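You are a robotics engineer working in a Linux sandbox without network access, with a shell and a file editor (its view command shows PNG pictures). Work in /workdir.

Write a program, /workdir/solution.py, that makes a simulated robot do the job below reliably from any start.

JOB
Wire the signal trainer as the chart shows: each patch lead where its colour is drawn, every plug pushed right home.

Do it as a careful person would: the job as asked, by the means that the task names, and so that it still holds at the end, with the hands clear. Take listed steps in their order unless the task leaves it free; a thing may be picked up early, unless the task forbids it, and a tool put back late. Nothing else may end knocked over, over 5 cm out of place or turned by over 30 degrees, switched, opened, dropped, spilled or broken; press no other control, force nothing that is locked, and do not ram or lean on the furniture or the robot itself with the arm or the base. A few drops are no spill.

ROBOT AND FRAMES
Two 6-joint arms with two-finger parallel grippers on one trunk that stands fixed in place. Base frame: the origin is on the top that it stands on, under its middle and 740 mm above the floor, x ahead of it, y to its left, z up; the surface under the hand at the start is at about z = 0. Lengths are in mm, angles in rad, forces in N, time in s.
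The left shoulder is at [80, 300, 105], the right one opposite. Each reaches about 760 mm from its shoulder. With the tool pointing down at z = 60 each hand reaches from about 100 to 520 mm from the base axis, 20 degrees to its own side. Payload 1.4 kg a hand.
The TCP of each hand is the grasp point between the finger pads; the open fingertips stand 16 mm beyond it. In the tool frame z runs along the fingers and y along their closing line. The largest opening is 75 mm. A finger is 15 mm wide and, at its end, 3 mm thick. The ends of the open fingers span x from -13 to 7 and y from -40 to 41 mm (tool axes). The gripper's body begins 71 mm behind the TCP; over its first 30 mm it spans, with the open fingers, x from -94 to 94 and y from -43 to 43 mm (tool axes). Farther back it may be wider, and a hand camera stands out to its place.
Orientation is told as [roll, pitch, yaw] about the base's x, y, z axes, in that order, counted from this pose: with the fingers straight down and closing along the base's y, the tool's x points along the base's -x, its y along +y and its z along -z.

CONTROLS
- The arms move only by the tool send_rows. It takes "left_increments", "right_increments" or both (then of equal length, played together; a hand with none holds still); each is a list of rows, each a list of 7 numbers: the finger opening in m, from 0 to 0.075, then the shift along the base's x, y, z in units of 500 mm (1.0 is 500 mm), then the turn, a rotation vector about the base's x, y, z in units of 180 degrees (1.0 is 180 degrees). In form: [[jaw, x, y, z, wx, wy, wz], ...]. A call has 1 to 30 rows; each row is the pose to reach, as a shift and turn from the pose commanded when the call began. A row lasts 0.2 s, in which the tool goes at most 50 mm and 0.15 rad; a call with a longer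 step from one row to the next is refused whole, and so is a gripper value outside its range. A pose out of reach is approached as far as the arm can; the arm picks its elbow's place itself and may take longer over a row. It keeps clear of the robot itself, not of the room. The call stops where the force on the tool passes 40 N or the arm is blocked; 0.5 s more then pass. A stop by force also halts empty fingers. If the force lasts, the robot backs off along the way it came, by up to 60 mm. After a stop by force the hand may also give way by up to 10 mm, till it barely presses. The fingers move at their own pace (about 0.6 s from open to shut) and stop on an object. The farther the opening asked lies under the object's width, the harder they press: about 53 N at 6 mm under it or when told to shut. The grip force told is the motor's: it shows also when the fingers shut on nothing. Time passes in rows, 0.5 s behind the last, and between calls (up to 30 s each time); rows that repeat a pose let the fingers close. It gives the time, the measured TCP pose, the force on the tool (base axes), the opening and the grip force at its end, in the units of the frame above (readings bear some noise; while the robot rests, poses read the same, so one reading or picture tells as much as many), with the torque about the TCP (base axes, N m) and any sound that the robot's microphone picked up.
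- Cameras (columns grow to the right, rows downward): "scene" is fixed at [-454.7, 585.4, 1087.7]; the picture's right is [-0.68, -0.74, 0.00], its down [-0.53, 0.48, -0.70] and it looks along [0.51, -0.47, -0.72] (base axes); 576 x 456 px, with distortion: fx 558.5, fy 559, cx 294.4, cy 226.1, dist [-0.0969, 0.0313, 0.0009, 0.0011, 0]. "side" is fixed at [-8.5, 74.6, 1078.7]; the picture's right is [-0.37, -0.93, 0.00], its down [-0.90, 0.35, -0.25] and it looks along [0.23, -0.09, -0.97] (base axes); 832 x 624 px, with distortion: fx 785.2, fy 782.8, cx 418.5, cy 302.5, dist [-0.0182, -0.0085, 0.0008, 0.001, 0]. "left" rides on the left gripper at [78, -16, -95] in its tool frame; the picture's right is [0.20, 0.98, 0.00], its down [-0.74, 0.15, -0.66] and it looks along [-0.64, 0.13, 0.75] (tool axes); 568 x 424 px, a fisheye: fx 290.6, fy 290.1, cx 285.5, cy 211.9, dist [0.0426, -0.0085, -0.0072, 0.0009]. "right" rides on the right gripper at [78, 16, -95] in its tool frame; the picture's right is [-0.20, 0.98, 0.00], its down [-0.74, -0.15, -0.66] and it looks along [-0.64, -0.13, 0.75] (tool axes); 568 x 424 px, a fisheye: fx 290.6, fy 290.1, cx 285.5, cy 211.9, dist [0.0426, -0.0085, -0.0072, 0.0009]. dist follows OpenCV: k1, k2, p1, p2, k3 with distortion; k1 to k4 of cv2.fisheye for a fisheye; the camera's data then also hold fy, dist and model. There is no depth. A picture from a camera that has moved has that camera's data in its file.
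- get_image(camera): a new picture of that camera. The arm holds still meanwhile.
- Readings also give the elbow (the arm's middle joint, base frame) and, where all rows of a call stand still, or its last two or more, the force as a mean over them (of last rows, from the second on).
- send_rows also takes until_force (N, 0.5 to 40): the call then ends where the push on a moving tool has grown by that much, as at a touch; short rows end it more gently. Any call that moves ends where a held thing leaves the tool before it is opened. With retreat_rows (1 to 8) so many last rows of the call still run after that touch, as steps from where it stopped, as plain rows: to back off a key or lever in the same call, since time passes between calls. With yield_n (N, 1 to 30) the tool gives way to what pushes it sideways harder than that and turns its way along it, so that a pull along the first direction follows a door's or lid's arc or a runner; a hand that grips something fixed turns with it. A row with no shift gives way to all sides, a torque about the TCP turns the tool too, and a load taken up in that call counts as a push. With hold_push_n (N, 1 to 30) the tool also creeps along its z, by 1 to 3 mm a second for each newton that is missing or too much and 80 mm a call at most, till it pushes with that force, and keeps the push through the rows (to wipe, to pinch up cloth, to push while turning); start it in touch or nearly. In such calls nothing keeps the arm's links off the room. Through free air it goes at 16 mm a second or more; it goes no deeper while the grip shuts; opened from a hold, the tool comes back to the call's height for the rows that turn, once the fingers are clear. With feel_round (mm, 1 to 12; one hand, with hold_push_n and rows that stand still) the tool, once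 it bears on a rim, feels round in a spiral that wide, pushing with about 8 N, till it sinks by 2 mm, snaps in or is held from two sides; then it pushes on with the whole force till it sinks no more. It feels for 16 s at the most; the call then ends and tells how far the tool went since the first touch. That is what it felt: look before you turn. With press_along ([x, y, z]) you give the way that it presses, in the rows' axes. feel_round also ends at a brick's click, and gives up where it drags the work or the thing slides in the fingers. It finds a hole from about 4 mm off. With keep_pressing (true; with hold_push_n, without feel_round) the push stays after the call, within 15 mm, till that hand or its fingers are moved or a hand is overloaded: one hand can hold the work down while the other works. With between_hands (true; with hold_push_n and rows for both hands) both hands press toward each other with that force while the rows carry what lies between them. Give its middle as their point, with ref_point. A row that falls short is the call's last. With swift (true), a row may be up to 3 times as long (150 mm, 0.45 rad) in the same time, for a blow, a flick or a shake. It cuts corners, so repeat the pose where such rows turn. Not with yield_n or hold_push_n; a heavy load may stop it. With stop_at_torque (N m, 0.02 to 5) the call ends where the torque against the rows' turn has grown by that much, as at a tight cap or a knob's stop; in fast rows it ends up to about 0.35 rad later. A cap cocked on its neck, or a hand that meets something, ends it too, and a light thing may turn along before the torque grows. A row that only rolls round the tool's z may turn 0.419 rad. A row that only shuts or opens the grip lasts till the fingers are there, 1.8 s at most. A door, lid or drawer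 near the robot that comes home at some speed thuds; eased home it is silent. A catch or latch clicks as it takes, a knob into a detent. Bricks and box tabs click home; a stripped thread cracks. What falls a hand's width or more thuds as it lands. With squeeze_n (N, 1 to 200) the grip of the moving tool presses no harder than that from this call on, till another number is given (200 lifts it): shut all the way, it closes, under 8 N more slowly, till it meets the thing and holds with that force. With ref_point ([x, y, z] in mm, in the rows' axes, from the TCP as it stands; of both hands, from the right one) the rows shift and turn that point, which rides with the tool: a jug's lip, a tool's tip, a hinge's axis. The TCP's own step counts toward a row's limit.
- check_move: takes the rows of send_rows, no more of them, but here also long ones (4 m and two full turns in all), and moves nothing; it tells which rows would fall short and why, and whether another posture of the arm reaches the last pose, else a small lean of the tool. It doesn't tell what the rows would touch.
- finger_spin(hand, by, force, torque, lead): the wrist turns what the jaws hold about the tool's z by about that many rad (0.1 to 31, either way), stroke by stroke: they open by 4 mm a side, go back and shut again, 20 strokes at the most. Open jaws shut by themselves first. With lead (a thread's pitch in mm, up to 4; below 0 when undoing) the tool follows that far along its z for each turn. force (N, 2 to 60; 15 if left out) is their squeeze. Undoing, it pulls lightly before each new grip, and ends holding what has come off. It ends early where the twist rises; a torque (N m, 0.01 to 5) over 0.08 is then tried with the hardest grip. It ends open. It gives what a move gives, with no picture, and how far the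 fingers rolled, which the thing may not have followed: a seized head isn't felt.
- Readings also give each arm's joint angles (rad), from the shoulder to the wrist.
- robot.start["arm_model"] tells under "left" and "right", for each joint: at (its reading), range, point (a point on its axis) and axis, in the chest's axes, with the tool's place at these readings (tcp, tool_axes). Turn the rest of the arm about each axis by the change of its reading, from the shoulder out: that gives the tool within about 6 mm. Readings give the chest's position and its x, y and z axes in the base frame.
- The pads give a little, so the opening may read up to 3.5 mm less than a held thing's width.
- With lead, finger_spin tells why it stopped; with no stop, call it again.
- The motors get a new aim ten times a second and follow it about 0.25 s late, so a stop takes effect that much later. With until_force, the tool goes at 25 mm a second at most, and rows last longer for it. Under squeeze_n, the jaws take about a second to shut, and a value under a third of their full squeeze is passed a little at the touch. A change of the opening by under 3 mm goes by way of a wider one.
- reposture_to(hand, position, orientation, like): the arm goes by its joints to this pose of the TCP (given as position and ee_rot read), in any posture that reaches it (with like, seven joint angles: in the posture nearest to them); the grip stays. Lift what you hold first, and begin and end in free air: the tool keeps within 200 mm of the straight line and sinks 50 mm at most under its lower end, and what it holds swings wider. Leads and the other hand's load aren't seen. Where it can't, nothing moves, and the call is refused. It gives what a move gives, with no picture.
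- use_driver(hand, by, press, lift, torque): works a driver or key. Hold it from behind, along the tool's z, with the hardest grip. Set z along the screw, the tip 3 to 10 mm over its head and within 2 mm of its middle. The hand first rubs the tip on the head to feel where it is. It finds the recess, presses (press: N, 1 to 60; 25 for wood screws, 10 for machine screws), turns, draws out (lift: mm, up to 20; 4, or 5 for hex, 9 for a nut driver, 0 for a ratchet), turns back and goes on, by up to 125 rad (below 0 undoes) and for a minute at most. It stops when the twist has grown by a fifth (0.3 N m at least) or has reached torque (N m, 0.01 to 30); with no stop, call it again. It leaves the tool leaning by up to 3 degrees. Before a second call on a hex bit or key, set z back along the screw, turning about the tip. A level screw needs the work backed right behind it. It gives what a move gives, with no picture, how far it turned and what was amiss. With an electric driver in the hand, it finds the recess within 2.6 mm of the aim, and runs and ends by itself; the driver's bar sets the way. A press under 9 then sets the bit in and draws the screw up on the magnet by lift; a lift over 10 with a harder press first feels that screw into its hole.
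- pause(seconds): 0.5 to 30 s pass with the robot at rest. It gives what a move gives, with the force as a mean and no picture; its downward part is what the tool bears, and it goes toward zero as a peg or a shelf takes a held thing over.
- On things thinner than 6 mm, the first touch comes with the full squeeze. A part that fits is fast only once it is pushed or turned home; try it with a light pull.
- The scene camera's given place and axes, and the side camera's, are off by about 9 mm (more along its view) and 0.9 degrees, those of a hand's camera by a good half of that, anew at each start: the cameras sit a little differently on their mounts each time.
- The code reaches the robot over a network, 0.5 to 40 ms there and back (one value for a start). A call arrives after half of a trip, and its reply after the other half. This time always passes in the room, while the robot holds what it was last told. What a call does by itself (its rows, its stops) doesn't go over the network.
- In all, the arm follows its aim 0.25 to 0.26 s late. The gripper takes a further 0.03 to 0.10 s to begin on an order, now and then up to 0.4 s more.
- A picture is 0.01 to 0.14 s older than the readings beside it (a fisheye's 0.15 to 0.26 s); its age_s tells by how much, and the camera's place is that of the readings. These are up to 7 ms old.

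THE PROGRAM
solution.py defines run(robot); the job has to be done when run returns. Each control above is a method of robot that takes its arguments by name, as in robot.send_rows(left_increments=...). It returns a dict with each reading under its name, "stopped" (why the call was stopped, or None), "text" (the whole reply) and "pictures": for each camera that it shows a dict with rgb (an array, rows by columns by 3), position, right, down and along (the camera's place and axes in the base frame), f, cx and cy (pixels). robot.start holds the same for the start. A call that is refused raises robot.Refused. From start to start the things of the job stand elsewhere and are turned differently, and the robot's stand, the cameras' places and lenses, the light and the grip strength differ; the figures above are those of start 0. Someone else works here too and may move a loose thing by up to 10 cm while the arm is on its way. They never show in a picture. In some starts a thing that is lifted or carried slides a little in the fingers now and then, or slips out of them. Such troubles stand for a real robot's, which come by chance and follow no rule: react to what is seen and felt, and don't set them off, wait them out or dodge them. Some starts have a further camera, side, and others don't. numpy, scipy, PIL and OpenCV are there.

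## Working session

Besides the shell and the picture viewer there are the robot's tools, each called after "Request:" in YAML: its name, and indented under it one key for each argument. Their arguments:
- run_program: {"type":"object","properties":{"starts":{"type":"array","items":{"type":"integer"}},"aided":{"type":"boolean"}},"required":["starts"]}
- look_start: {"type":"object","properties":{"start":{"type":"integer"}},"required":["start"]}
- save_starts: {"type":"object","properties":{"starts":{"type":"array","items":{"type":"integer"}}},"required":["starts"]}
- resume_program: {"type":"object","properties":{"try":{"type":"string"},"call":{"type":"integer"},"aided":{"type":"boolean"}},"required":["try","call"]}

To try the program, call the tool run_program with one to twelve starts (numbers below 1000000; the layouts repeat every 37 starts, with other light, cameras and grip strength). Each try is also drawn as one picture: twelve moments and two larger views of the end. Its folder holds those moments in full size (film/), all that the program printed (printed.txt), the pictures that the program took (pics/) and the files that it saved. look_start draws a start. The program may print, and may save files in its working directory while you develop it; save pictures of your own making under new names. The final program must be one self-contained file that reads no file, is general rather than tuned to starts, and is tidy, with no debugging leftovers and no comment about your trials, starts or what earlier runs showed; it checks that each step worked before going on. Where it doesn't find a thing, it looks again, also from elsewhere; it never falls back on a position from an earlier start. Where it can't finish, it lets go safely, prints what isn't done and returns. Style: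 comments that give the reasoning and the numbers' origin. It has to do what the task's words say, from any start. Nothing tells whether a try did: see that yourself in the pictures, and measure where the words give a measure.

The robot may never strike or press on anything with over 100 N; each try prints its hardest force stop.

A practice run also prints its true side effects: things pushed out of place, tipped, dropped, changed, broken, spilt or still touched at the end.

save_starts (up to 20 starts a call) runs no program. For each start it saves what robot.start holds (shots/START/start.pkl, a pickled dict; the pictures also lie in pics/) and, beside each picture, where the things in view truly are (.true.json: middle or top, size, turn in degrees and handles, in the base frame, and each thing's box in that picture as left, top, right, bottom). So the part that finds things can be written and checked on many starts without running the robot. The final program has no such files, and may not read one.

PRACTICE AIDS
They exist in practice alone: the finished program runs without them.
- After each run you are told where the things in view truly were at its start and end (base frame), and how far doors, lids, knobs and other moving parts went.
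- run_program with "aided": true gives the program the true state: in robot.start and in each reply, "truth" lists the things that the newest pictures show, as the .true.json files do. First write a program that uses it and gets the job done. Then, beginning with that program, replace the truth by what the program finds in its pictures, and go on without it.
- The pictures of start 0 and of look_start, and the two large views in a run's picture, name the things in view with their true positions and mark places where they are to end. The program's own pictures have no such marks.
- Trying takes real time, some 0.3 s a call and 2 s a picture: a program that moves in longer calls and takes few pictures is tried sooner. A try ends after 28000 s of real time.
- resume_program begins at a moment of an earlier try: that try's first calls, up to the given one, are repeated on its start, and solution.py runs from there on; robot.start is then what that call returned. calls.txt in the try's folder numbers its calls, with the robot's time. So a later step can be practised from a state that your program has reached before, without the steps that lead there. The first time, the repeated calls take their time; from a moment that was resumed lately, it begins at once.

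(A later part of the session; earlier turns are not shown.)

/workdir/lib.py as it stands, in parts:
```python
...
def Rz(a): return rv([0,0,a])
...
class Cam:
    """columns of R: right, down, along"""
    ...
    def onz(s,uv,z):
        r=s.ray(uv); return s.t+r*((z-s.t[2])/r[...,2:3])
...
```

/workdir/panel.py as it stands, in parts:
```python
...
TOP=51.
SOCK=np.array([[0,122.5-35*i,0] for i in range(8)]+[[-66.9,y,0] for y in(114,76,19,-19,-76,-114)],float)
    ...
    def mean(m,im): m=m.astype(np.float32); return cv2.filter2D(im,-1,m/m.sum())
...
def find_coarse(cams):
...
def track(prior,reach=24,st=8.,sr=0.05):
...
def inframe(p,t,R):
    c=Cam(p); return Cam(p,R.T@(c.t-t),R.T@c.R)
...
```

```bash
cd /workdir; cat arm.py; cat panel.py
```

```text
from lib import *
PLAY=np.array([9,15,15,14,14,12])*1e-3
KP=np.array([80,80,80,10,10,10.])
class Arm:
    def __init__(s,bot,h):
        s.b=bot;s.h=h;s.K=Kin(bot.r.start,h);s.lag=np.zeros(6);s.jaw=75.;s.read(bot.r.start)
    def read(s,r):
        s.r=r; s.p,s.R=pose(r,s.h); s.q=np.array(r[s.h+'_joint angles'])[s.K.k]; s.w=r[s.h+'_width']; s.F=np.array(r[s.h+'_force'])
    def send(s,Q,jaw=None,hold=1,contact=False,**kw):
        """Q: joint aims"""
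        if jaw is not None: s.jaw=jaw
        q0=s.q+s.lag; p0,R0=s.K.fk(q0); rows=[]
        for q in list(Q)+[Q[-1]]*hold:
            p,R=s.K.fk(q); rows.append([s.jaw/1000,*((p-p0)/500),*(logr(R@R0.T)/np.pi)])
        old=s.q; r=s.b.last=s.b.r.send_rows(**{s.h+'_increments':[[float(x) for x in w] for w in rows]},**kw); s.read(r)
        s.lag=Q[-1]-s.q if contact else np.clip(Q[-1]-s.q,-PLAY,PLAY)
        last=Q[-1]-(Q[-2] if len(Q)>1 else q0); moved=(abs(s.q-old)>0.02)&(abs(last)>0.004)
        if not contact: s.lag[moved]=(PLAY*np.sign(last))[moved]
        if r['stopped']: print('   stop:',r['stopped'][:90]); s.lag[:]=0
        for k in r:
            if 'reach' in k or 'sound' in k or 'heard' in k: print('   ',k,r[k])
        return r
    def aims(s,path,tol=0.002):
        out=[];lag=s.lag.copy();q=s.q.copy()
        for n in path:
            m=abs(n-q)>tol; lag[m]=(PLAY*np.sign(n-q))[m]; q[m]=n[m]; out.append(q+lag)
        return out
    def steps(s,Q,step,ang):
        out=[];q=s.q+s.lag
        for n in Q:
            (p0,R0),(p1,R1)=s.K.fk(q),s.K.fk(n)
            k=int(max(np.linalg.norm(p1-p0)/step,np.linalg.norm(logr(R1@R0.T))/ang))+1
            out+=[q+(n-q)*(i+1)/k for i in range(k)]; q=n
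        return out
    def run(s,path,step=35,ang=0.11,hold=1,**kw):
        Q=s.steps(s.aims(path),step,ang)
        while len(Q)>30-hold:
            s.send(Q[:25],hold=0,**kw); Q=Q[25:]
        return s.send(Q,hold=hold,**kw)
    def ik(s,p,R,q0=None):
        # readings and model differ a little: carry the present difference along
        pm,Rm=s.K.fk(s.q); q,e,m=s.K.ik(np.array(p)+pm-s.p,R@s.R.T@Rm,s.q if q0 is None else q0)
        if e>1: print('   IK err',round(e,1),q)
        return q
    def joint(s,p,R,**kw): return s.run([s.ik(p,R)],**kw)
    def line(s,p,R=None,seg=12,**kw):
        R=s.R if R is None else R; w=logr(R@s.R.T); d=np.array(p)-s.p
        n=int(max(np.linalg.norm(d)/seg,np.linalg.norm(w)/0.09))+1; path=[];q=s.q
        for i in range(1,n+1): q=s.ik(s.p+d*i/n,rv(w*i/n)@s.R,q); path.append(q)
        return s.run(path,**kw)
    def jac(s,q=None,tip=(0,0,0)):
        p,R,P,A=s.K.fk(s.q if q is None else q,True); return np.cross(A,p+R@tip-P).T/1000
    def press(s,p,R,F,tip=(0,0,0),n=4,q0=None,**kw):
        q=s.ik(p,R,q0); aim=q+s.jac(q,tip).T@np.array(F,float)/KP; a0=s.q+s.lag
        return s.send(s.steps([a0+(aim-a0)*(i+1)/n for i in range(n)],35,0.11),contact=True,**kw)
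    def grip(s,jaw,**kw): return s.send([s.q+s.lag],jaw=jaw,hold=0,**kw)
    def show(s,t=''): print(t,'t',s.r['time'],s.p,'rot',s.r[s.h+'_ee_rot'],'F',s.F,'w',s.w,s.r[s.h+'_finger_force'],'q',s.q)
def frame(z,x):
    z=np.array(z,float);z/=np.linalg.norm(z);x=np.array(x,float);x=x-z*(x@z);x/=np.linalg.norm(x);return np.c_[x,np.cross(z,x),z]
Z=np.array([0,0,1.])
def tilted(d,t):
    """camera side toward d; t>0: camera side up (fingers point toward d)"""
    d=np.array([d[0],d[1],0.]);d/=np.linalg.norm(d);t=np.radians(t)
    return frame(-Z*np.cos(t)+d*np.sin(t),d)
def grav(K,q):
    p,R,P,A=K.fk(q,True); m=[(1,1.5,(P[1]+P[2])/2),(2,1.0,(P[2]+P[3])/2),(3,.45,P[3]),(4,.4,P[4]),(5,.7,p+R@[-40,0,-110])]
    return np.array([sum(np.cross(A[i],c-P[i])[2]*-9.81e-3*w for j,w,c in m if j>=i) for i in range(6)])
class CArm(Arm):
    def __init__(s,bot,h,off,sag):
        s.off=np.array(off)*1e-3;s.sag=np.array(sag)*1e-3; super().__init__(bot,h)
    def dq(s,q): return s.off+s.sag*grav(s.K,q)
    def read(s,r):
        super().read(r); s.p,s.R=s.K.fk(s.q+s.dq(s.q))
    def ik(s,p,R,q0=None):
        q=s.q if q0 is None else q0
        for _ in range(2):
            d=s.dq(q); q,e,m=s.K.ik(np.array(p,float),R,q+d); q=q-d
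        if e>1: print('   IK err',round(e,1),q)
        return q
from lib import *
from scipy import ndimage as N
from scipy.optimize import least_squares
TOP=51.
SOCK=np.array([[0,122.5-35*i,0] for i in range(8)]+[[-66.9,y,0] for y in(114,76,19,-19,-76,-114)],float)
SCOL='rggyyykkrkrkrk'
RING=7.1
def sample(img,uv):
    sh=uv.shape[:-1]; uv=uv.reshape(sh[0],-1,2).astype(np.float32)
    return cv2.remap(img,uv[...,0],uv[...,1],cv2.INTER_LINEAR).reshape(sh+img.shape[2:])
def ring_maps(o,res):
    """o: ortho picture; returns map per colour of how much each spot looks like a socket"""
    o=np.log(o.astype(np.float32)+12)
    n=int(13/res)+1; yy,xx=np.mgrid[-n:n+1,-n:n+1]*res; r=np.hypot(xx,yy); a=np.arctan2(yy,xx)
    def mean(m,im): m=m.astype(np.float32); return cv2.filter2D(im,-1,m/m.sum())
    ins=[];outs=[]
    for k in range(6):
        sec=np.cos(a-k*np.pi/3)>0.8
        ins.append(mean(sec&(r>2.9)&(r<6.7),o)); outs.append(mean(sec&(r>9.3)&(r<12.5),o))
    ins=np.array(ins);outs=np.array(outs)
    c=np.sort((outs-ins)[...,2],0); s=np.clip((c[0]+c[1]+c[2])/3,0,0.45)/0.45
    d=np.median(outs-ins,0); d=d/(np.linalg.norm(d,axis=-1,keepdims=True)+1e-3)
    ref={'r':(.13,.7,.7),'g':(.72,.36,.6),'y':(.02,.2,.98),'k':(.58,.58,.58)}
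    return {k:s*np.clip(1-np.linalg.norm(d-np.array(v,np.float32),axis=-1)/0.55,0,1) for k,v in ref.items()}
def grid(x0,x1,y0,y1,res,z=0.):
    X,Y=np.meshgrid(np.arange(x0,x1,res),np.arange(y0,y1,res),indexing='ij'); return np.stack([X,Y,np.full(X.shape,z)],-1)
def find_coarse(cams):
    res=2.;G=grid(100,560,-760,460,res,TOP); M={k:0 for k in 'rgyk'}
    best=None
    for c in cams:
        m=ring_maps(sample(c.rgb,c.proj(G)),res)
        m={k:cv2.dilate(v,np.ones((3,3))) for k,v in m.items()}
        for yaw in np.radians(np.arange(-40,40.1,1.5)):
            S=SOCK@Rz(yaw).T; tot=0
            for p,k in zip(S,SCOL): tot=tot+np.roll(m[k],(-int(round(p[0]/res)),-int(round(p[1]/res))),(0,1))
            i=np.unravel_index(tot.argmax(),tot.shape)
            if best is None or tot[i]>best[0]: best=(tot[i],G[i],yaw)
    return best
def ring_edges(cam,span):
    """edge points of every ring, searched along radii; cam is in the panel frame"""
    a=np.arange(32)*np.pi/16; u=np.c_[np.cos(a),np.sin(a),0*a]; rr=np.arange(-span-1,span+1.01,0.25)+RING
    P=SOCK[:,None,None]+u[None,:,None]*rr[None,None,:,None]
    v=np.log(sample(cam.rgb.astype(np.float32),cam.proj(P))[...,2]+40)
    g=N.gaussian_filter1d(v,1.6,axis=2,order=1,mode='nearest')[...,4:-4]*4; k=g.argmax(2); kk=np.clip(k,1,g.shape[2]-2)
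    t=lambda j:np.take_along_axis(g,(kk+j)[...,None],2)[...,0]
    r=rr[4:-4][kk]+0.25*np.clip(0.5*(t(-1)-t(1))/(t(-1)-2*t(0)+t(1)-1e-9),-1,1)
    ok=(k==kk)&(t(0)>0.10)
    return r,ok,u
def ring_centres(cam,span=2.5):
    r,ok,u=ring_edges(cam,span); out={}
    for i in range(14):
        if ok[i].sum()<14: continue
        A=np.c_[u[:,:2],np.ones(32)]; w=ok[i]*1.
        for s in(1.5,1,.6,.4,.3):
            x=np.linalg.lstsq(np.vstack([A*w[:,None],[0,0,1]]),np.r_[(r[i]-RING)*w,0],rcond=None)[0]; e=r[i]-RING-A@x; w=ok[i]/(1+(e/s)**2)
        n=(ok[i]&(abs(e)<0.4)).sum()
        if n>=20 and abs(x[2])<0.9: out[i]=(cam.proj(SOCK[i]+[x[0],x[1],0]),n,x[2])
    return out
def solve_pose(cam,prior,P,uv,w,st,sr,scale):
    def mk(x): return Cam(cam.p,prior.t+x[:3],rv(x[3:])@prior.R)
    def f(x):
        e=(mk(x).proj(P)-uv)*w[:,None]; n=np.linalg.norm(e,axis=1,keepdims=True)/scale
        return np.r_[(e*np.sqrt(np.log1p(n*n))/(n+1e-9)*scale/0.3).ravel(),x[:3]/st,x[3:]/sr]
    x=least_squares(f,np.r_[cam.t-prior.t,logr(cam.R@prior.R.T)],x_scale=[1,1,1,.01,.01,.01]).x
    return mk(x)
def track(prior,reach=24,st=8.,sr=0.05):
    res=1.;G=grid(-110-reach,30+reach,-150-reach,150+reach,res); m=ring_maps(sample(prior.rgb,prior.proj(G)),res)
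    ij=np.round((SOCK[:,:2]-G[0,0,:2])/res).astype(int); wide={k:cv2.GaussianBlur(cv2.dilate(v,np.ones((9,9))),(0,0),2) for k,v in m.items()}
    best=None
    for yaw in np.radians([0,-3,3,-6,6]):
      for sc in(1,.94,1.06):
        q=np.round(((SOCK-SOCK.mean(0))@Rz(yaw).T*sc+SOCK.mean(0)-G[0,0])[:,:2]/res).astype(int); q=np.clip(q,reach,np.array(G.shape[:2])-reach-1)
        tot=sum(wide[k][i-reach:i+reach+1,j-reach:j+reach+1] for (i,j),k in zip(q,SCOL))
        o=np.unravel_index(tot.argmax(),tot.shape)
        if best is None or tot[o]>best[0]+0.05: best=(tot[o],q+np.array(o)-reach)
    P=[];uv=[]
    for s,(i,j),k in zip(SOCK,best[1],SCOL):
        i0,j0=max(i-8,0),max(j-8,0); w=m[k][i0:i+9,j0:j+9]
        if w.size and w.max()>0.25:
            a,b=N.center_of_mass(w>0.9*w.max()); P.append(s); uv.append(prior.proj(G[0,0]+[(i0+a)*res,(j0+b)*res,0]))
    if len(P)<3: return None,{}
    cam=solve_pose(prior,prior,np.array(P),np.array(uv),np.full(len(P),.3),st,sr,3.)
    for span in(3,2):
        c=ring_centres(cam,span)
        if len(c)<3: return None,c
        cam=solve_pose(cam,prior,SOCK[list(c)],np.array([v[0] for v in c.values()]),np.ones(len(c)),st,sr,.5)
    return cam,c
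def inframe(p,t,R):
    c=Cam(p); return Cam(p,R.T@(c.t-t),R.T@c.R)
if __name__=='__main__':
    import time
    for s in range(27):
        d=pickle.load(open(f'shots/{s}/start.pkl','rb')); t=time.time(); o=[]
        for n in('scene','side'):
            b=find_coarse([Cam(d['pictures'][n])]); o.append(f'{b[0]:.1f} {b[1][:2]} {np.degrees(b[2]):.1f}')
        print(s,o,round(time.time()-t,1))
```

View /workdir/start0/pics/000_side.png

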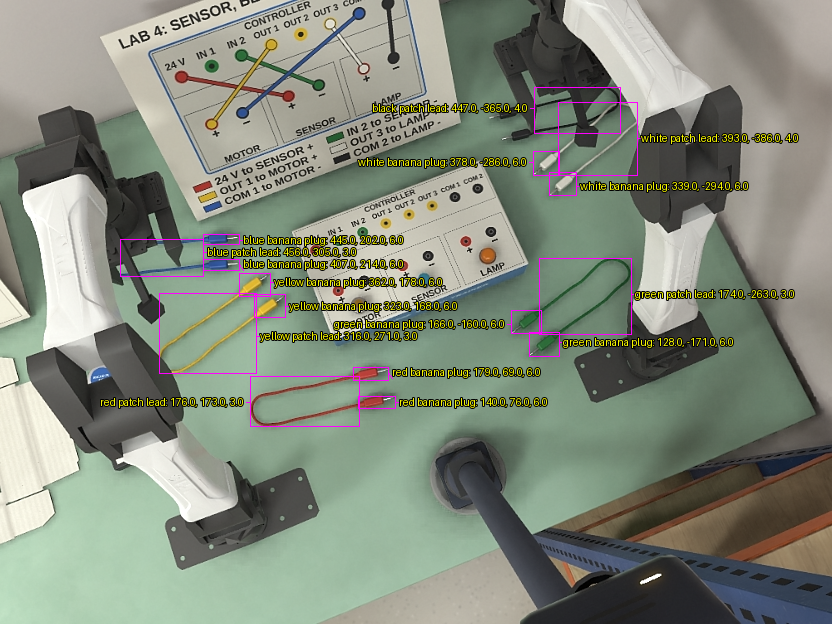

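```bash
cd /workdir; cat solution.py; cat t6.py; cat t7.py; cat mont.py; cat lastpics.sh; ls runs runs/011*; ls shots/0 shots/0/pics; cat shots/0/pics/*side*.true.json | head -80
```

```text
import os,sys
sys.path.insert(0,'/workdir')
from arm import *
T=np.array([371.4,-51.4,50]);RT=Rz(np.radians(1.9))
def plugs(b,A,tag):
    r=b.r.get_image(camera=A.h)
    t=min((t for t in r['truth'] if 'plug' in t['name']),key=lambda t:np.linalg.norm(A.p-t['centre']))
    print(tag,(RT.T@(A.p-T)).round(),'tooltilt',round(np.degrees(np.arcsin(A.R[2,0]))),'F',A.F,'w',A.w,A.r[A.h+'_finger_force'],(RT.T@(t['centre']-T)).round(),t['tilt'],t['foot_top_z'],'inhand',(A.R.T@(t['centre']-A.p)).round())
def trial(b,A,c,d,s,a,edge,n,t0,t1):
    d=np.array(d)/np.linalg.norm(d); c=np.array(c)-4.5*d
    R=tilted(s*d,s*a); g=np.array([0,0,11.]) if s>0 else np.array([3,0,11.])
    p=c-R@g
    A.joint(p+[0,0,90],R,jaw=30); A.line(p+[0,0,20],R); A.line(p+[0,0,12],R)
    A.line(p-[0,0,10],R,until_force=5,step=4); print('touch',A.p-p)
    A.grip(0,squeeze_n=6)
    A.line(A.p+[0,0,45]); plugs(b,A,'lift')
    E=T+RT@edge-[0,0,9]; n=RT@n
    def at(i,t,L):
        R=tilted(s*n,-s*t); i=np.radians(i); return E-L*(n*np.cos(i)-Z*np.sin(i))-R@g,R
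    i0=a+t0
    p,R=at(i0,t0,30); A.line(p-n*20+[0,0,10],R); A.line(p-n*6,R); plugs(b,A,'near')
    for i in np.linspace(i0,100,6):
        p,R=at(i,t0+(t1-t0)*(i-i0)/(100-i0),29); A.press(p,R,n*2,n=3); plugs(b,A,f'arc {i:.0f}')
    A.press(A.p-n*10,A.R,[0,0,0]); A.line(A.p+[0,0,45]); plugs(b,A,'up')
def run(robot):
    b=Bot(robot); A=CArm(b,'right',[-12,8,-5,-22,39,19],[0,-.5,1.5,3.7,3.6,0]); L=CArm(b,'left',[30,16,-19,-55,17,-28],[0,-.2,.2,5.7,-2.2,0])
    trial(b,A,[339,-294,6],[-.33,.94,0],1,30,[-35,-143.5,0],[0,1,0],12,0)
    trial(b,L,[323,168,6],[.25,-.97,0],-1,35,[-35,143.5,0],[0,-1,0],8,0)
    b.pic('side');b.save()
from arm import *
from panel import *
import sys,os
def obs(s):
    f=f'v/obs{s}.pkl'
    if os.path.exists(f): return pickle.load(open(f,'rb'))
    D=pickle.load(open(f'runs/010_start{s}/cal.pkl','rb')); t=D['t'];R=Rz(D['yaw']); O=[]
    for h,q,lag,p,Rt,w,pic in D['v']:
        c,o=track(inframe(pic,t,R),reach=50,st=30,sr=0.1)
        e=np.mean([np.linalg.norm(c.proj(SOCK[i])-v[0]) for i,v in o.items()]) if c else 9
        print(len(o),round(e,2),end=' | ')
        pic=dict(pic); pic.pop('rgb')
        if len(o)>=6 and e<0.3: O.append((h,q,lag,p,Rt,pic,o))
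    st={k:v for k,v in D['start'].items() if k!='pictures'}
    pickle.dump((t,D['yaw'],st,O),open(f,'wb')); print(); return t,D['yaw'],st,O
def grav(K,q):
    p,R,P,A=K.fk(q,True); m=[(1,1.5,(P[1]+P[2])/2),(2,1.0,(P[2]+P[3])/2),(3,.45,P[3]),(4,.4,P[4]),(5,.7,p+R@[-40,0,-110])]
    return np.array([sum(np.cross(A[i],c-P[i])[2]*-9.81e-3*w for j,w,c in m if j>=i) for i in range(6)])
def fit(s,use,verbose=True):
    t,yaw,st,O=obs(s); hs=sorted({o[0] for o in O}); Ks={h:Kin(st,h) for h in hs}; NP=30
    pre=[]
    for h,q,lag,p,Rt,pic,o in O:
        pp,RR,P,A=Ks[h].fk(q,True); pre.append((P,A,grav(Ks[h],q),np.clip(lag/PLAY,-1,1),Cam(pic),Rt,p))
    sig=np.r_[[.03]*6,[5]*3,[.01]*3,[.01]*6,[.005]*6,[3]*3,[.01]*3]*np.r_[[1]*12,[use[0]]*6,[use[1]]*6,[use[2]]*6]+1e-9
    def cams(x):
        T=t+x[:3];Rp=Rz(yaw+x[3]);out=[]
        for (h,*_),(P,A,g,sg,c,Rt,p) in zip(O,pre):
            y=x[5+NP*hs.index(h):][:NP]*sig; dq=y[:6]+y[12:18]*g-y[18:24]*sg
            ct=c.t+Rt@y[6:9];cR=rv(Rt@y[9:12])@c.R
            for i in range(5,-1,-1): Q=rv(A[i]*dq[i]); ct=P[i]+Q@(ct-P[i]); cR=Q@cR
            Q=rv(y[27:30]); ct=P[0]+Q@(ct-P[0])+y[24:27];cR=Q@cR
            out.append(Cam(c.p,Rp.T@(ct-T),Rp.T@cR))
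        return out
    def f(x):
        r=[(c.proj(SOCK[list(o[6])]*(1+x[4]))-np.array([v[0] for v in o[6].values()])).ravel()/2 for c,o in zip(cams(x),O)]
        return np.concatenate(r+[x[5:]])
    r=least_squares(f,np.zeros(5+NP*len(hs)),x_scale=np.r_[10,10,10,.03,.01,np.ones(NP*len(hs))]);x=r.x
    E=[]
    for c,o,pr in zip(cams(x),O,pre):
        ct=solve_pose(c,c,SOCK[list(o[6])]*(1+x[4]),np.array([v[0] for v in o[6].values()]),np.ones(len(o[6])),30,.1,1)
        l=pr[4].R.T@(pr[6]-pr[4].t); E.append(np.r_[ct.t+ct.R@l-c.t-c.R@l,np.degrees(logr(ct.R@c.R.T))])
    print('start',s,use,'n',len(O),'px',round(2*np.sqrt(np.mean(r.fun[:-NP*len(hs)]**2)),2),'T',t+x[:3],'scale',round(x[4],4),'tcp rms',np.std(E,0))
    if verbose:
      for i,h in enumerate(hs):
        y=x[5+NP*i:][:NP]*sig; print('  ',h,'off',(y[:6]*1e3).round(),'mount',y[6:9].round(1),(y[9:12]*1e3).round(),'sag',(y[12:18]*1e3).round(1),'bl',(y[18:24]*1e3).round(1),'base',y[24:27].round(1),(y[27:]*1e3).round())
if __name__=='__main__':
  for s in(0,1,7,13):
    fit(s,(0,0,0),False); fit(s,(1,0,0),False);fit(s,(1,1,0)); fit(s,(1,1,1),False)
from arm import *
from panel import *
from mont import mont
import json
D=pickle.load(open('runs/010_start0/cal.pkl','rb')); T=np.array([371.4,-51.4,50]);RT=Rz(np.radians(1.9))
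tr=[np.array(t['centre']) for t in json.load(open('shots/0/pics/000_side.true.json'))['things'] if 'plug' in t['name']]
# panel pose in the true frame from the plugs: click-free check by ortho pictures in the panel frame
ims=[]
for k in(2,9,14,17,24,30):
    h,q,lag,p,Rt,w,pic=D['v'][k]; c,o=track(inframe(pic,T,RT),reach=40,st=30,sr=.1)
    G=grid(-280,140,-330,330,1.2,6-TOP); im=sample(c.rgb,c.proj(G)).copy()
    for t in tr:
        l=RT.T@(t-T); cv2.circle(im,(int((l[1]+330)/1.2),int((l[0]+280)/1.2)),2,(255,0,255),-1)
    ims.append(im[::-1,::-1,::-1])
mont(ims,3,'v/a.png',1.15)
import cv2,sys,numpy as np
def mont(files,cols,out,scale=1.0,labels=None):
    ims=[cv2.imread(f) if isinstance(f,str) else f for f in files]
    ims=[cv2.resize(i,None,fx=scale,fy=scale,interpolation=cv2.INTER_AREA if scale<1 else cv2.INTER_CUBIC) for i in ims]
    h=max(i.shape[0] for i in ims);w=max(i.shape[1] for i in ims)
    rows=(len(ims)+cols-1)//cols
    M=np.zeros((rows*h,cols*w,3),np.uint8)
    for k,i in enumerate(ims):
        r,c=divmod(k,cols);M[r*h:r*h+i.shape[0],c*w:c*w+i.shape[1]]=i
        t=labels[k] if labels else (files[k][-28:] if isinstance(files[k],str) else str(k))
        cv2.putText(M,t,(c*w+3,r*h+14),0,0.45,(0,255,255),1)
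    cv2.imwrite(out,M)
if __name__=='__main__':
    mont(sys.argv[4:],int(sys.argv[2]),sys.argv[1],float(sys.argv[3]))
#!/bin/bash
# usage: lastpics.sh cols scale [glob]
d=$(ls -d runs/* | tail -1); python3 mont.py v/a.png $1 $2 $(ls $d/pics/*${3}.png | grep -v '/000_')
runs:
003_start0
004_start0
005_start0
006_start0
007_start0
008_start0
009_start0
010_start0
010_start1
010_start13
010_start7
011_start0

runs/011_start0:
calls.txt
film
film.png
log.pkl
pics
printed.txt
solution.py
shots/0:
pics
start.pkl

shots/0/pics:
000_left.json
000_left.png
000_left.true.json
000_right.json
000_right.png
000_right.true.json
000_scene.json
000_scene.png
000_scene.true.json
000_side.json
000_side.png
000_side.true.json
{"time_s": 0.0, "things": [{"name": "red patch lead", "centre": [176.0, 173.0, 3.0], "corners": [[144.0, 100.0, 6.0], [183.0, 94.0, 6.0], [203.0, 235.0, 2.0], [172.0, 238.0, 2.0]], "top_z": 6.0, "box": [250, 376, 359, 426]}, {"name": "red banana plug", "centre": [140.0, 76.0, 6.0], "size": [12.0, 12.0, 51.0], "yaw": -105.0, "tilt": 90, "foot_top_z": [0.0, 12.0], "box": [358, 396, 395, 408]}, {"name": "red banana plug", "centre": [179.0, 69.0, 6.0], "size": [12.0, 12.0, 51.0], "yaw": -107.0, "tilt": 90, "foot_top_z": [0.0, 12.0], "box": [353, 367, 388, 380]}, {"name": "green patch lead", "centre": [174.0, -263.0, 3.0], "corners": [[134.0, -194.0, 6.0], [177.0, -328.0, 2.0], [206.0, -317.0, 2.0], [173.0, -184.0, 6.0]], "top_z": 6.0, "box": [539, 258, 631, 334]}, {"name": "green banana plug", "centre": [128.0, -171.0, 6.0], "size": [12.0, 12.0, 51.0], "yaw": -65.0, "tilt": 90, "foot_top_z": [0.0, 12.0], "box": [529, 332, 559, 356]}, {"name": "green banana plug", "centre": [166.0, -160.0, 6.0], "size": [12.0, 12.0, 51.0], "yaw": -74.0, "tilt": 90, "foot_top_z": [0.0, 12.0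], "box": [511, 310, 541, 333]}, {"name": "yellow patch lead", "centre": [316.0, 271.0, 3.0], "corners": [[285.0, 329.0, 2.0], [317.0, 191.0, 6.0], [355.0, 202.0, 6.0], [313.0, 337.0, 2.0]], "top_z": 6.0, "box": [159, 293, 256, 373]}, {"name": "yellow banana plug", "centre": [323.0, 168.0, 6.0], "size": [12.0, 12.0, 51.0], "yaw": -59.0, "tilt": 90, "foot_top_z": [0.0, 12.0], "box": [254, 294, 285, 317]}, {"name": "yellow banana plug", "centre": [362.0, 178.0, 6.0], "size": [12.0, 12.0, 51.0], "yaw": -78.0, "tilt": 90, "foot_top_z": [0.0, 12.0], "box": [239, 273, 270, 296]}, {"name": "white patch lead", "centre": [393.0, -386.0, 4.0], "corners": [[347.0, -317.0, 6.0], [401.0, -451.0, 2.0], [429.0, -435.0, 2.0], [387.0, -309.0, 6.0]], "top_z": 6.0, "box": [558, 102, 637, 175]}, {"name": "white banana plug", "centre": [339.0, -294.0, 6.0], "size": [12.0, 12.0, 51.0], "yaw": -90.0, "tilt": 90, "foot_top_z": [0.0, 12.0], "box": [549, 172, 576, 195]}, {"name": "white banana plug", "centre": [378.0, -286.0, 6.0], "size": [12.0, 12.0, 51.0], "yaw": 125.0, "tilt": 90, "foot_top_z": [0.0, 12.0], "box": [533, 151, 559, 175]}, {"name": "blue patch lead", "centre": [456.0, 305.0, 3.0], "corners": [[415.0, 237.0, 6.0], [453.0, 225.0, 6.0], [486.0, 359.0, 2.0], [458.0, 368.0, 2.0]], "top_z": 6.0, "box": [120, 239, 203, 276]}, {"name": "blue banana plug", "centre": [407.0, 214.0, 6.0], "size": [12.0, 12.0, 51.0], "yaw": -110.0, "tilt": 90, "foot_top_z": [0.0, 12.0], "box": [203, 259, 239, 270]}, {"name": "blue banana plug", "centre": [445.0, 202.0, 6.0], "size": [12.0, 12.0, 51.0], "yaw": -102.0, "tilt": 90, "foot_top_z": [0.0, 12.0], "box": [203, 234, 239, 244]}, {"name": "black patch lead", "centre": [447.0, -365.0, 4.0], "corners": [[426.0, -426.0, 5.0], [457.0, -427.0, 7.0], [475.0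, -287.0, 6.0], [433.0, -290.0, 6.0]], "top_z": 7.0, "box": [534, 87, 620, 133]}]}
```

```bash
cd /workdir; python3 - <<'E'
import pickle,cv2,numpy as np
ims=[]
for s in [0,1,2,3,4,5]:
    d=pickle.load(open(f'shots/{s}/start.pkl','rb'))
    print(s,list(d['pictures']))
    ims.append(d['pictures']['scene']['rgb'])
im=np.vstack([np.hstack(ims[:3]),np.hstack(ims[3:])])
cv2.imwrite('v/a.png',im[...,::-1])
print({k:v for k,v in d.items() if k not in('pictures','arm_model')})
E
```

```text
0 ['scene', 'right', 'left', 'side']
1 ['scene', 'right', 'left', 'side']
2 ['scene', 'right', 'left', 'side']
3 ['scene', 'right', 'left', 'side']
4 ['scene', 'right', 'left', 'side']
5 ['scene', 'right', 'left', 'side']
{'stopped': None, 'text': 'time: 0.0\nleft_position: [398.1, 294.2, 114.1]\nleft_ee_rot: [-0.011, 0.011, 0.005]\nleft_force: [-0.7, 0.4, -0.2]\nleft_ft_torque: [0.0, -0.02, 0.03]\nleft_width: 75.0\nleft_finger_force: 0.1\nleft_joint angles: [0.009, 0.438, 0.0, 1.333, 1.379, 1.56, 0.016]\nleft_elbow: [192.0, 299.0, 344.1]\nright_position: [398.1, -294.1, 122.3]\nright_ee_rot: [0.012, 0.017, -0.007]\nright_force: [0.5, 0.7, 0.3]\nright_ft_torque: [0.01, -0.03, 0.0]\nright_width: 75.0\nright_finger_force: 0.0\nright_joint angles: [0.009, 0.45, 0.0, 1.285, 1.424, 1.557, 0.016]\nright_elbow: [195.0, -298.8, 342.9]\nchest position: [0.1, -0.0, 104.8]\nchest axes: [[1.0, 0.0, 0.0], [0.0, 1.0, 0.0], [0.0, 0.0, 1.0]]', 'time': 0.0, 'left_position': [398.1, 294.2, 114.1], 'left_ee_rot': [-0.011, 0.011, 0.005], 'left_force': [-0.7, 0.4, -0.2], 'left_ft_torque': [0.0, -0.02, 0.03], 'left_width': 75.0, 'left_finger_force': 0.1, 'left_joint angles': [0.009, 0.438, 0.0, 1.333, 1.379, 1.56, 0.016], 'left_elbow': [192.0, 299.0, 344.1], 'right_position': [398.1, -294.1, 122.3], 'right_ee_rot':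 [0.012, 0.017, -0.007], 'right_force': [0.5, 0.7, 0.3], 'right_ft_torque': [0.01, -0.03, 0.0], 'right_width': 75.0, 'right_finger_force': 0.0, 'right_joint angles': [0.009, 0.45, 0.0, 1.285, 1.424, 1.557, 0.016], 'right_elbow': [195.0, -298.8, 342.9], 'chest position': [0.1, -0.0, 104.8], 'chest axes': [[1.0, 0.0, 0.0], [0.0, 1.0, 0.0], [0.0, 0.0, 1.0]]}
```

View /workdir/v/a.png

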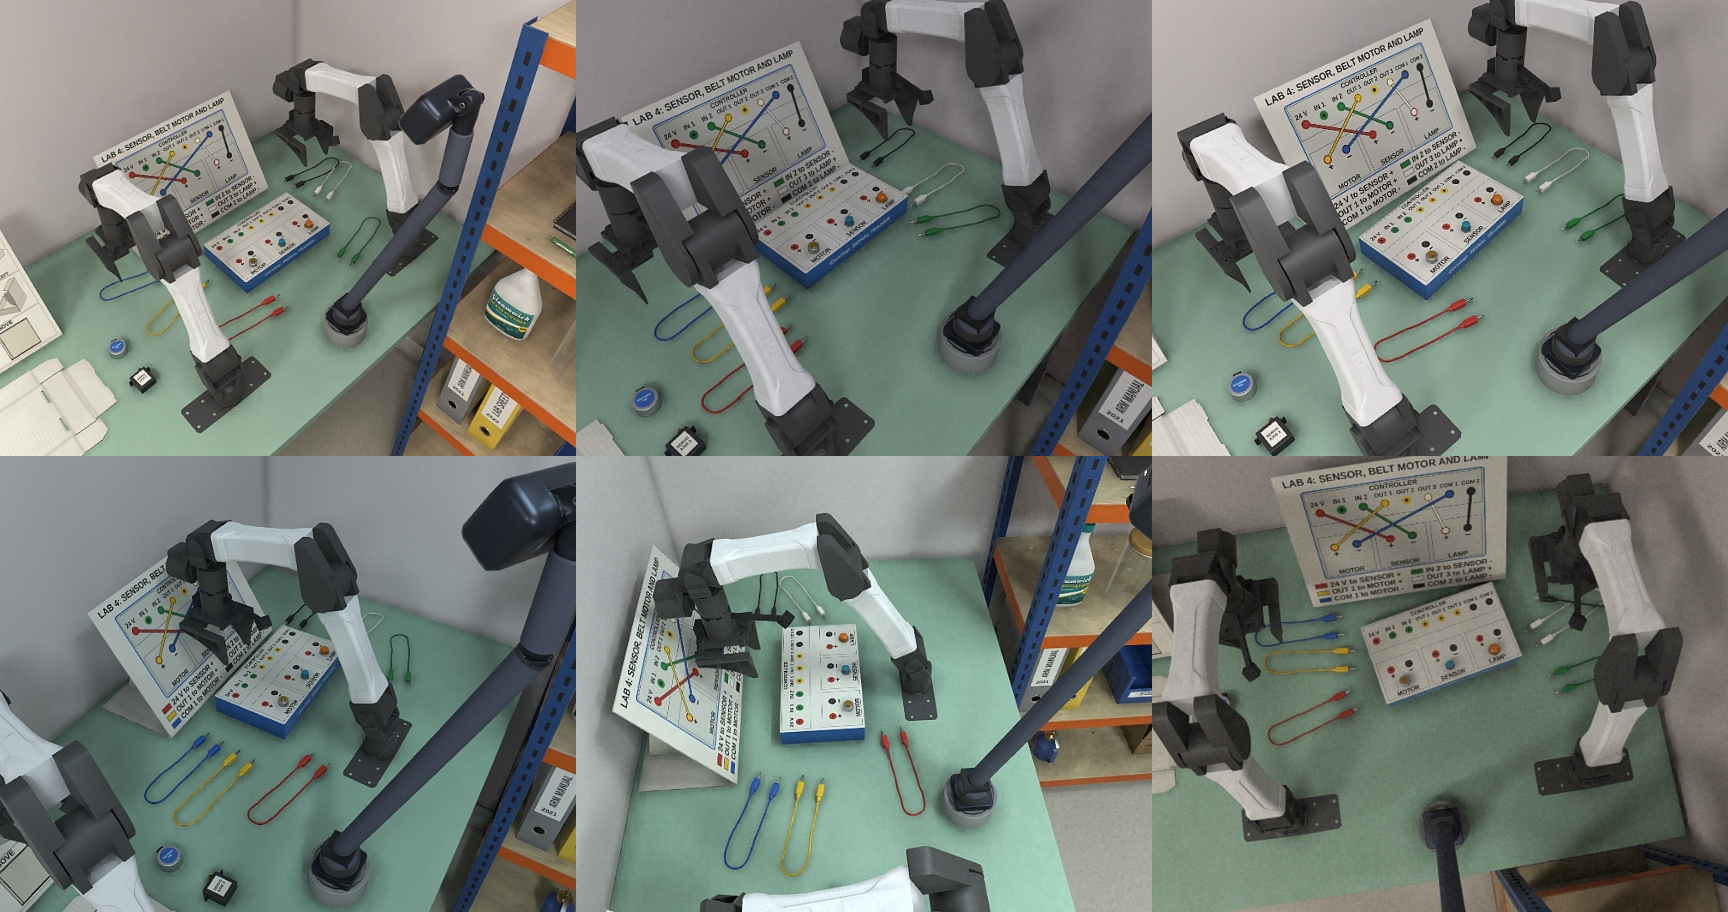

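```bash
cd /workdir; ls runs/011_start0/pics/*.png | wc -l; python3 mont.py v/a.png 3 1.0 $(ls runs/011_start0/pics/*.png | grep -v '/000_' | awk 'NR==1||NR==9||NR==10||NR==11||NR==15||NR==18||NR==19'); python3 mont.py v/b.png 3 1.0 runs/010_start1/pics/005*.png runs/010_start1/pics/025*.png runs/010_start7/pics/005*.png runs/010_start7/pics/015*.png runs/010_start13/pics/008*.png runs/010_start13/pics/016*.png; ls runs/010_start1/pics | head
```

```text
23
000_left.json
000_left.png
000_right.json
000_right.png
000_scene.json
000_scene.png
000_side.json
000_side.png
003_right.json
003_right.png[ WARN:0@0.012] global loadsave.cpp:275 findDecoder imread_('runs/010_start1/pics/025*.png'): can't open/read file: check file path/integrity
[ WARN:0@0.020] global loadsave.cpp:275 findDecoder imread_('runs/010_start7/pics/015*.png'): can't open/read file: check file path/integrity
[ WARN:0@0.020] global loadsave.cpp:275 findDecoder imread_('runs/010_start13/pics/008*.png'): can't open/read file: check file path/integrity
[ WARN:0@0.020] global loadsave.cpp:275 findDecoder imread_('runs/010_start13/pics/016*.png'): can't open/read file: check file path/integrity
Traceback (most recent call last):
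  File "/workdir/mont.py", line 14, in <module>
    mont(sys.argv[4:],int(sys.argv[2]),sys.argv[1],float(sys.argv[3]))
    ~~~~^^^^^^^^^^^^^^^^^^^^^^^^^^^^^^^^^^^^^^^^^^^^^^^^^^^^^^^^^^^^^^
  File "/workdir/mont.py", line 4, in mont
    ims=[cv2.resize(i,None,fx=scale,fy=scale,interpolation=cv2.INTER_AREA if scale<1 else cv2.INTER_CUBIC) for i in ims]
         ~~~~~~~~~~^^^^^^^^^^^^^^^^^^^^^^^^^^^^^^^^^^^^^^^^^^^^^^^^^^^^^^^^^^^^^^^^^^^^^^^^^^^^^^^^^^^^^^^
cv2.error: OpenCV(4.12.0) /io/opencv/modules/imgproc/src/resize.cpp:4208: error: (-215:Assertion failed) !ssize.empty() in function 'resize'
```

View /workdir/v/a.png

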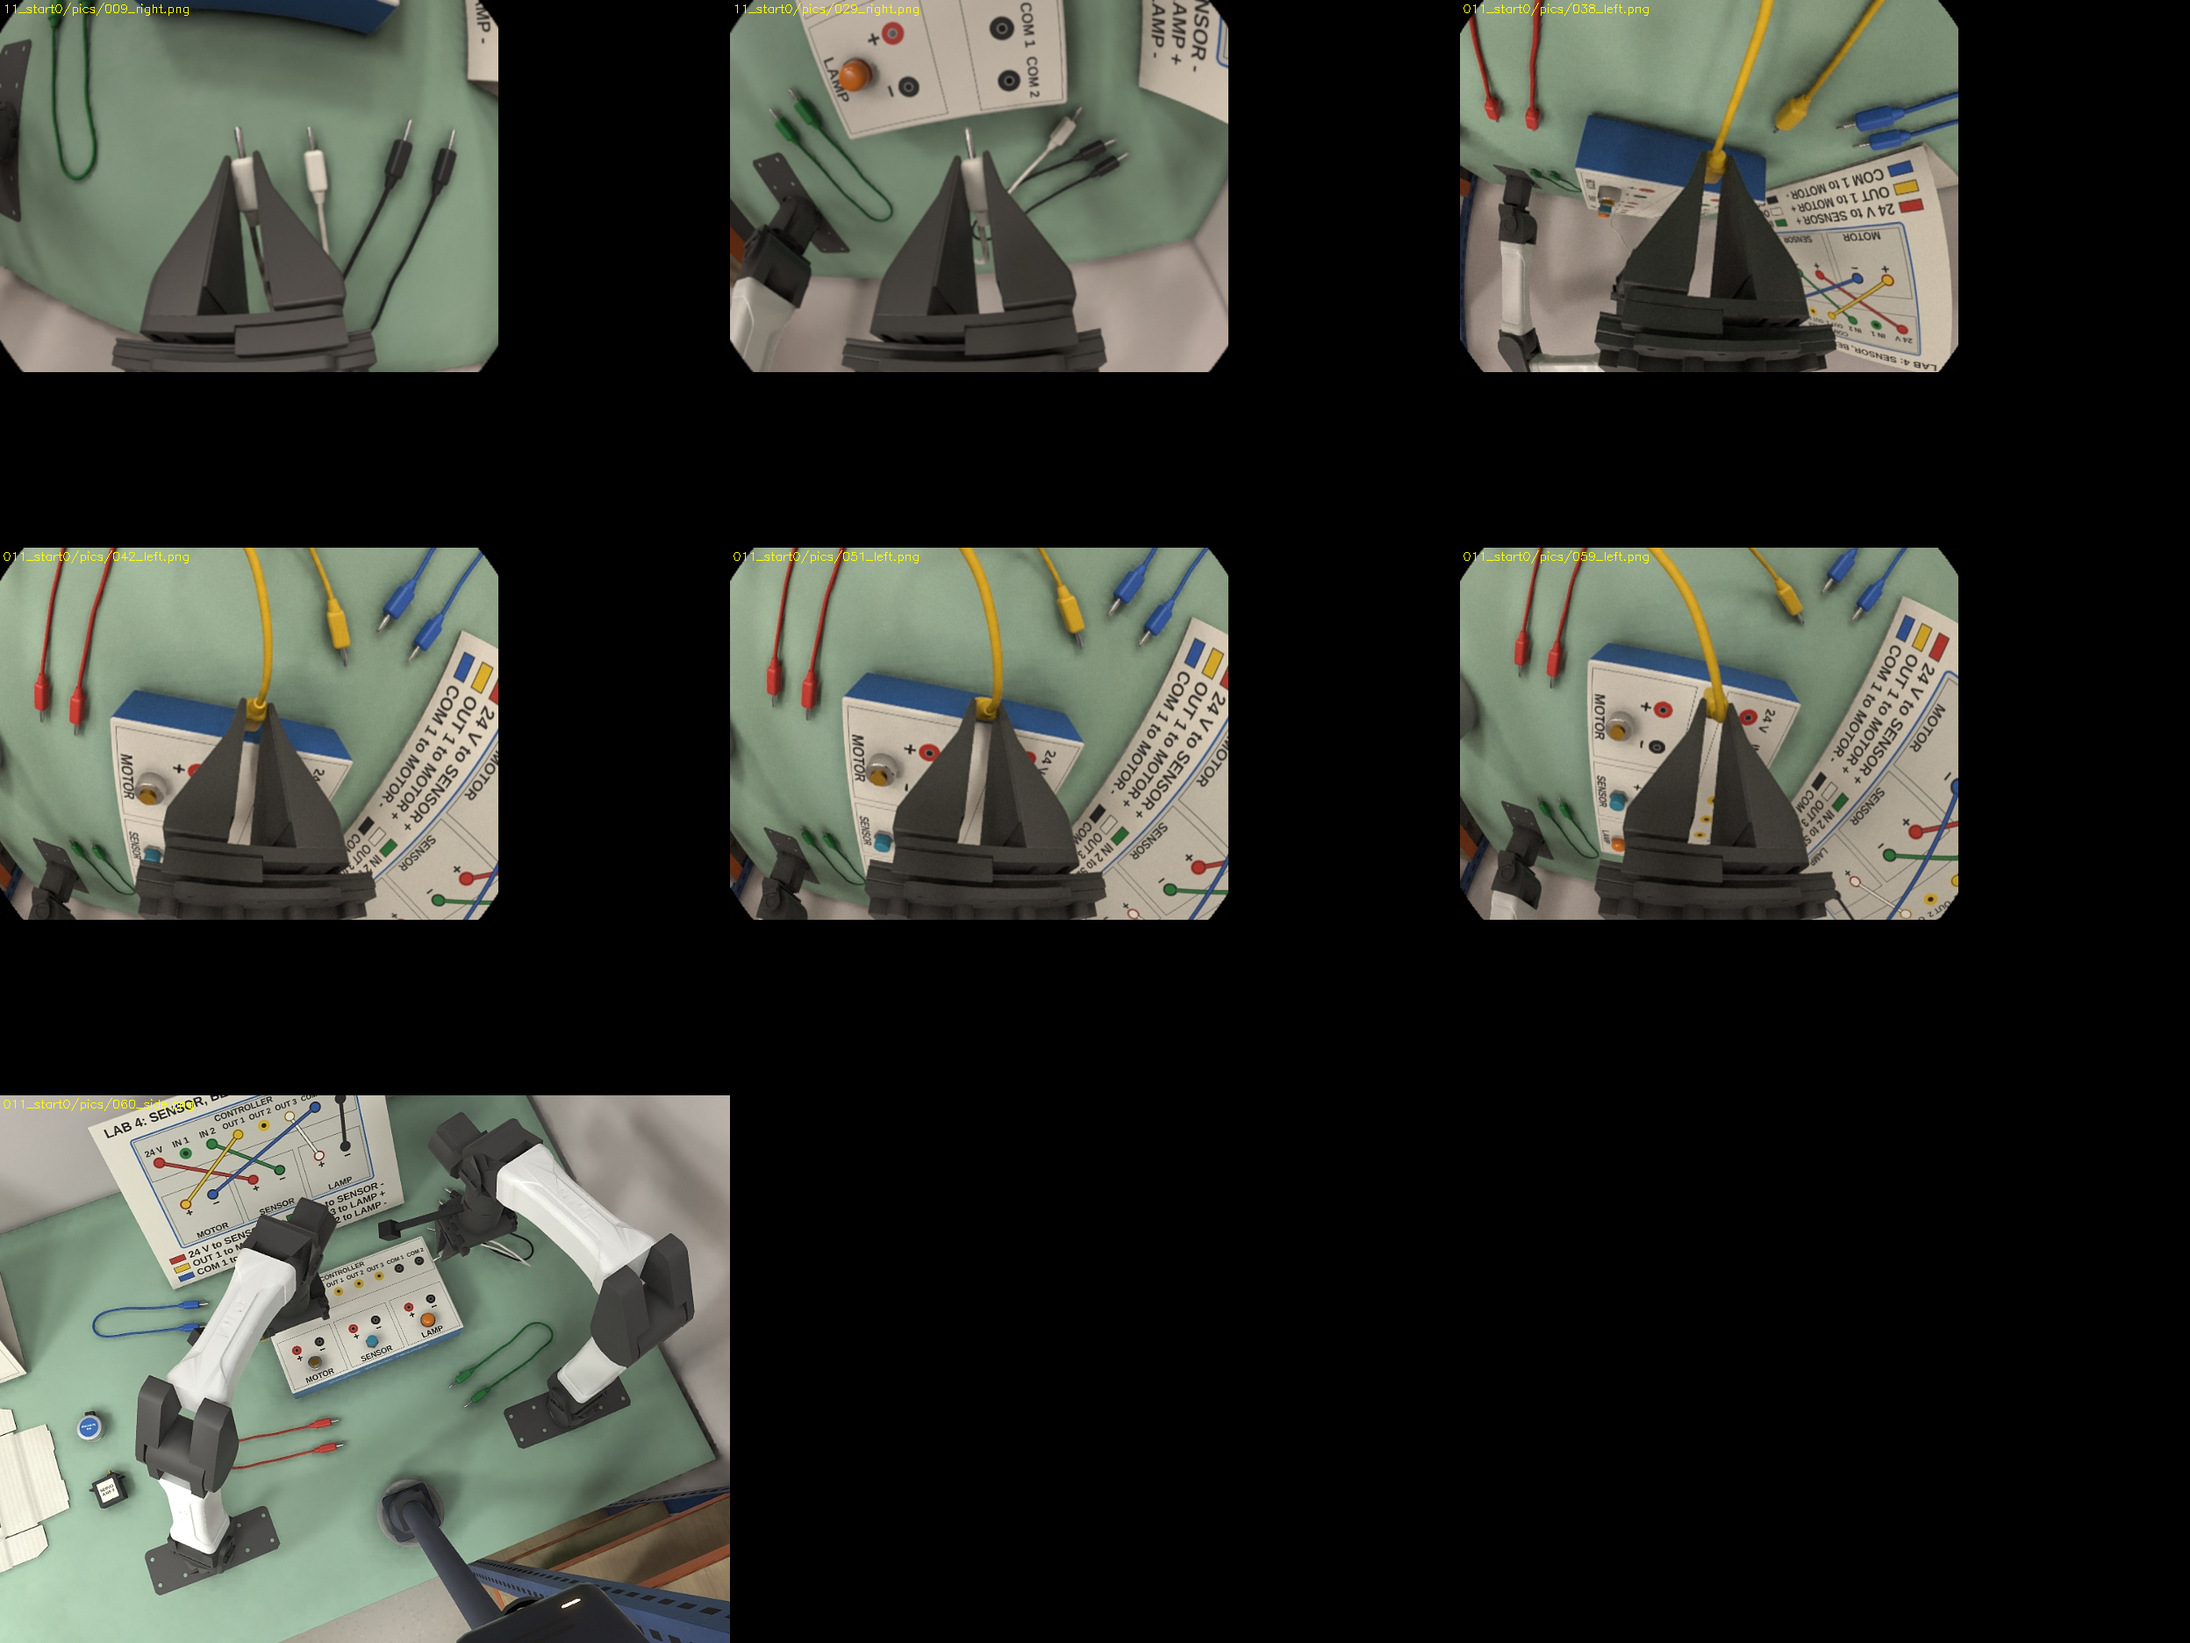

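```bash
cd /workdir; cat > t8.py <<'E'
from panel import *
out=[]
for s in range(27):
    d=pickle.load(open(f'shots/{s}/start.pkl','rb')); row=[]
    for n in('side','scene'):
        c=Cam(d['pictures'][n]); sc,t,yaw=find_coarse([c])
        cam,o=track(inframe(c.p,t,Rz(yaw)),reach=12,st=20,sr=0.03)
        if cam is None or len(o)<8: row+= [np.nan]*4; continue
        P=c.onz(np.array([v[0] for v in o.values()]),TOP)[:,:2]; S=SOCK[list(o),:2]
        z=(P-P.mean(0))@[1,1j]; w=(S-S.mean(0))@[1,1j]; k=(z*w.conj()).sum()/(abs(w)**2).sum()
        T=P.mean(0)@[1,1j]-k*(S.mean(0)@[1,1j])
        row+=[abs(k),np.degrees(np.angle(k)),T.real,T.imag]
    out.append(row); print(s,np.round(row,3))
out=np.array(out); print(np.nanmean(out[:,0]),np.nanstd(out[:,0]),np.nanmean(out[:,4]),np.nanstd(out[:,4]))
E
python3 t8.py; python3 -c "
import pickle,numpy as np
np.set_printoptions(precision=4,suppress=True,linewidth=150)
d=pickle.load(open('shots/0/start.pkl','rb'))
for k,v in d['arm_model']['right'].items(): print(k,np.array(v))
"
```

```text
0 [  0.99   0.6  362.64 -39.28    nan    nan    nan    nan]
1 [  1.    -0.26 425.03 -58.74    nan    nan    nan    nan]
2 [nan nan nan nan nan nan nan nan]
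3 [   1.      2.08  372.64 -361.81     nan     nan     nan     nan]
4 [   1.      0.35  299.55 -313.74     nan     nan     nan     nan]
5 [  0.98  11.38 403.42 -29.86   0.98  10.42 381.86 -27.45]
6 [nan nan nan nan nan nan nan nan]
7 [nan nan nan nan nan nan nan nan]
8 [   0.97   -8.73  350.64 -324.31     nan     nan     nan     nan]
9 [nan nan nan nan nan nan nan nan]
10 [nan nan nan nan nan nan nan nan]
11 [   0.99    4.96  390.62 -327.87     nan     nan     nan     nan]
12 [nan nan nan nan nan nan nan nan]
13 [   1.01   -1.58  386.24 -412.23     nan     nan     nan     nan]
14 [nan nan nan nan nan nan nan nan]
15 [   1.     -1.09  298.18 -333.83     nan     nan     nan     nan]
16 [  0.99   0.18 411.47 -42.08    nan    nan    nan    nan]
17 [   0.99   -1.74  429.35 -404.14     nan     nan     nan     nan]
18 [nan nan nan nan nan nan nan nan]
19 [   0.99   -0.18  299.74 -363.35     nan     nan     nan     nan]
20 [nan nan nan nan nan nan nan nan]
21 [  1.    11.76 319.04  16.9    0.99  11.89 345.77  21.68]
22 [  1.     7.43 335.91 -47.25   1.     7.62 319.06 -48.33]
23 [  0.99   1.62 356.19 -54.47    nan    nan    nan    nan]
24 [   1.01    1.3   354.22 -290.81     nan     nan     nan     nan]
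25 [nan nan nan nan nan nan nan nan]
26 [nan nan nan nan nan nan nan nan]
0.9948980477212369 0.009731917178072976 0.9915576734403428 0.00976169433034989
at [0.011  0.4517 0.     1.2868 1.4231 1.557  0.0147]
range [[-2.5831  3.0194]
 [-1.5359  2.0595]
 [ 0.      0.    ]
 [ 0.0349  3.0543]
 [-1.5359  1.5359]
 [ 0.0349  3.1067]
 [-2.0595  2.0595]]
point [[  60.  -300.   -40.9]
 [  80.  -299.8    0. ]
 [  80.  -299.8    0. ]
 [ 195.2 -298.5  237.6]
 [ 446.8 -295.7  255.8]
 [ 484.8 -295.3  181. ]
 [ 444.6 -295.3  146.5]]
axis [[ 0.      0.      1.    ]
 [-0.011   0.9999  0.    ]
 [ 0.      0.      0.    ]
 [-0.011   0.9999  0.    ]
 [-0.011   0.9999  0.    ]
 [-0.9997 -0.011   0.02  ]
 [-0.0202  0.0136 -0.9997]]
slides [False False False False False False False]
tcp [ 398.  -293.3   16.5]
tool_axes [[-0.9998  0.0037  0.0202]
 [ 0.004   0.9999  0.0135]
 [-0.0202  0.0136 -0.9997]]
```

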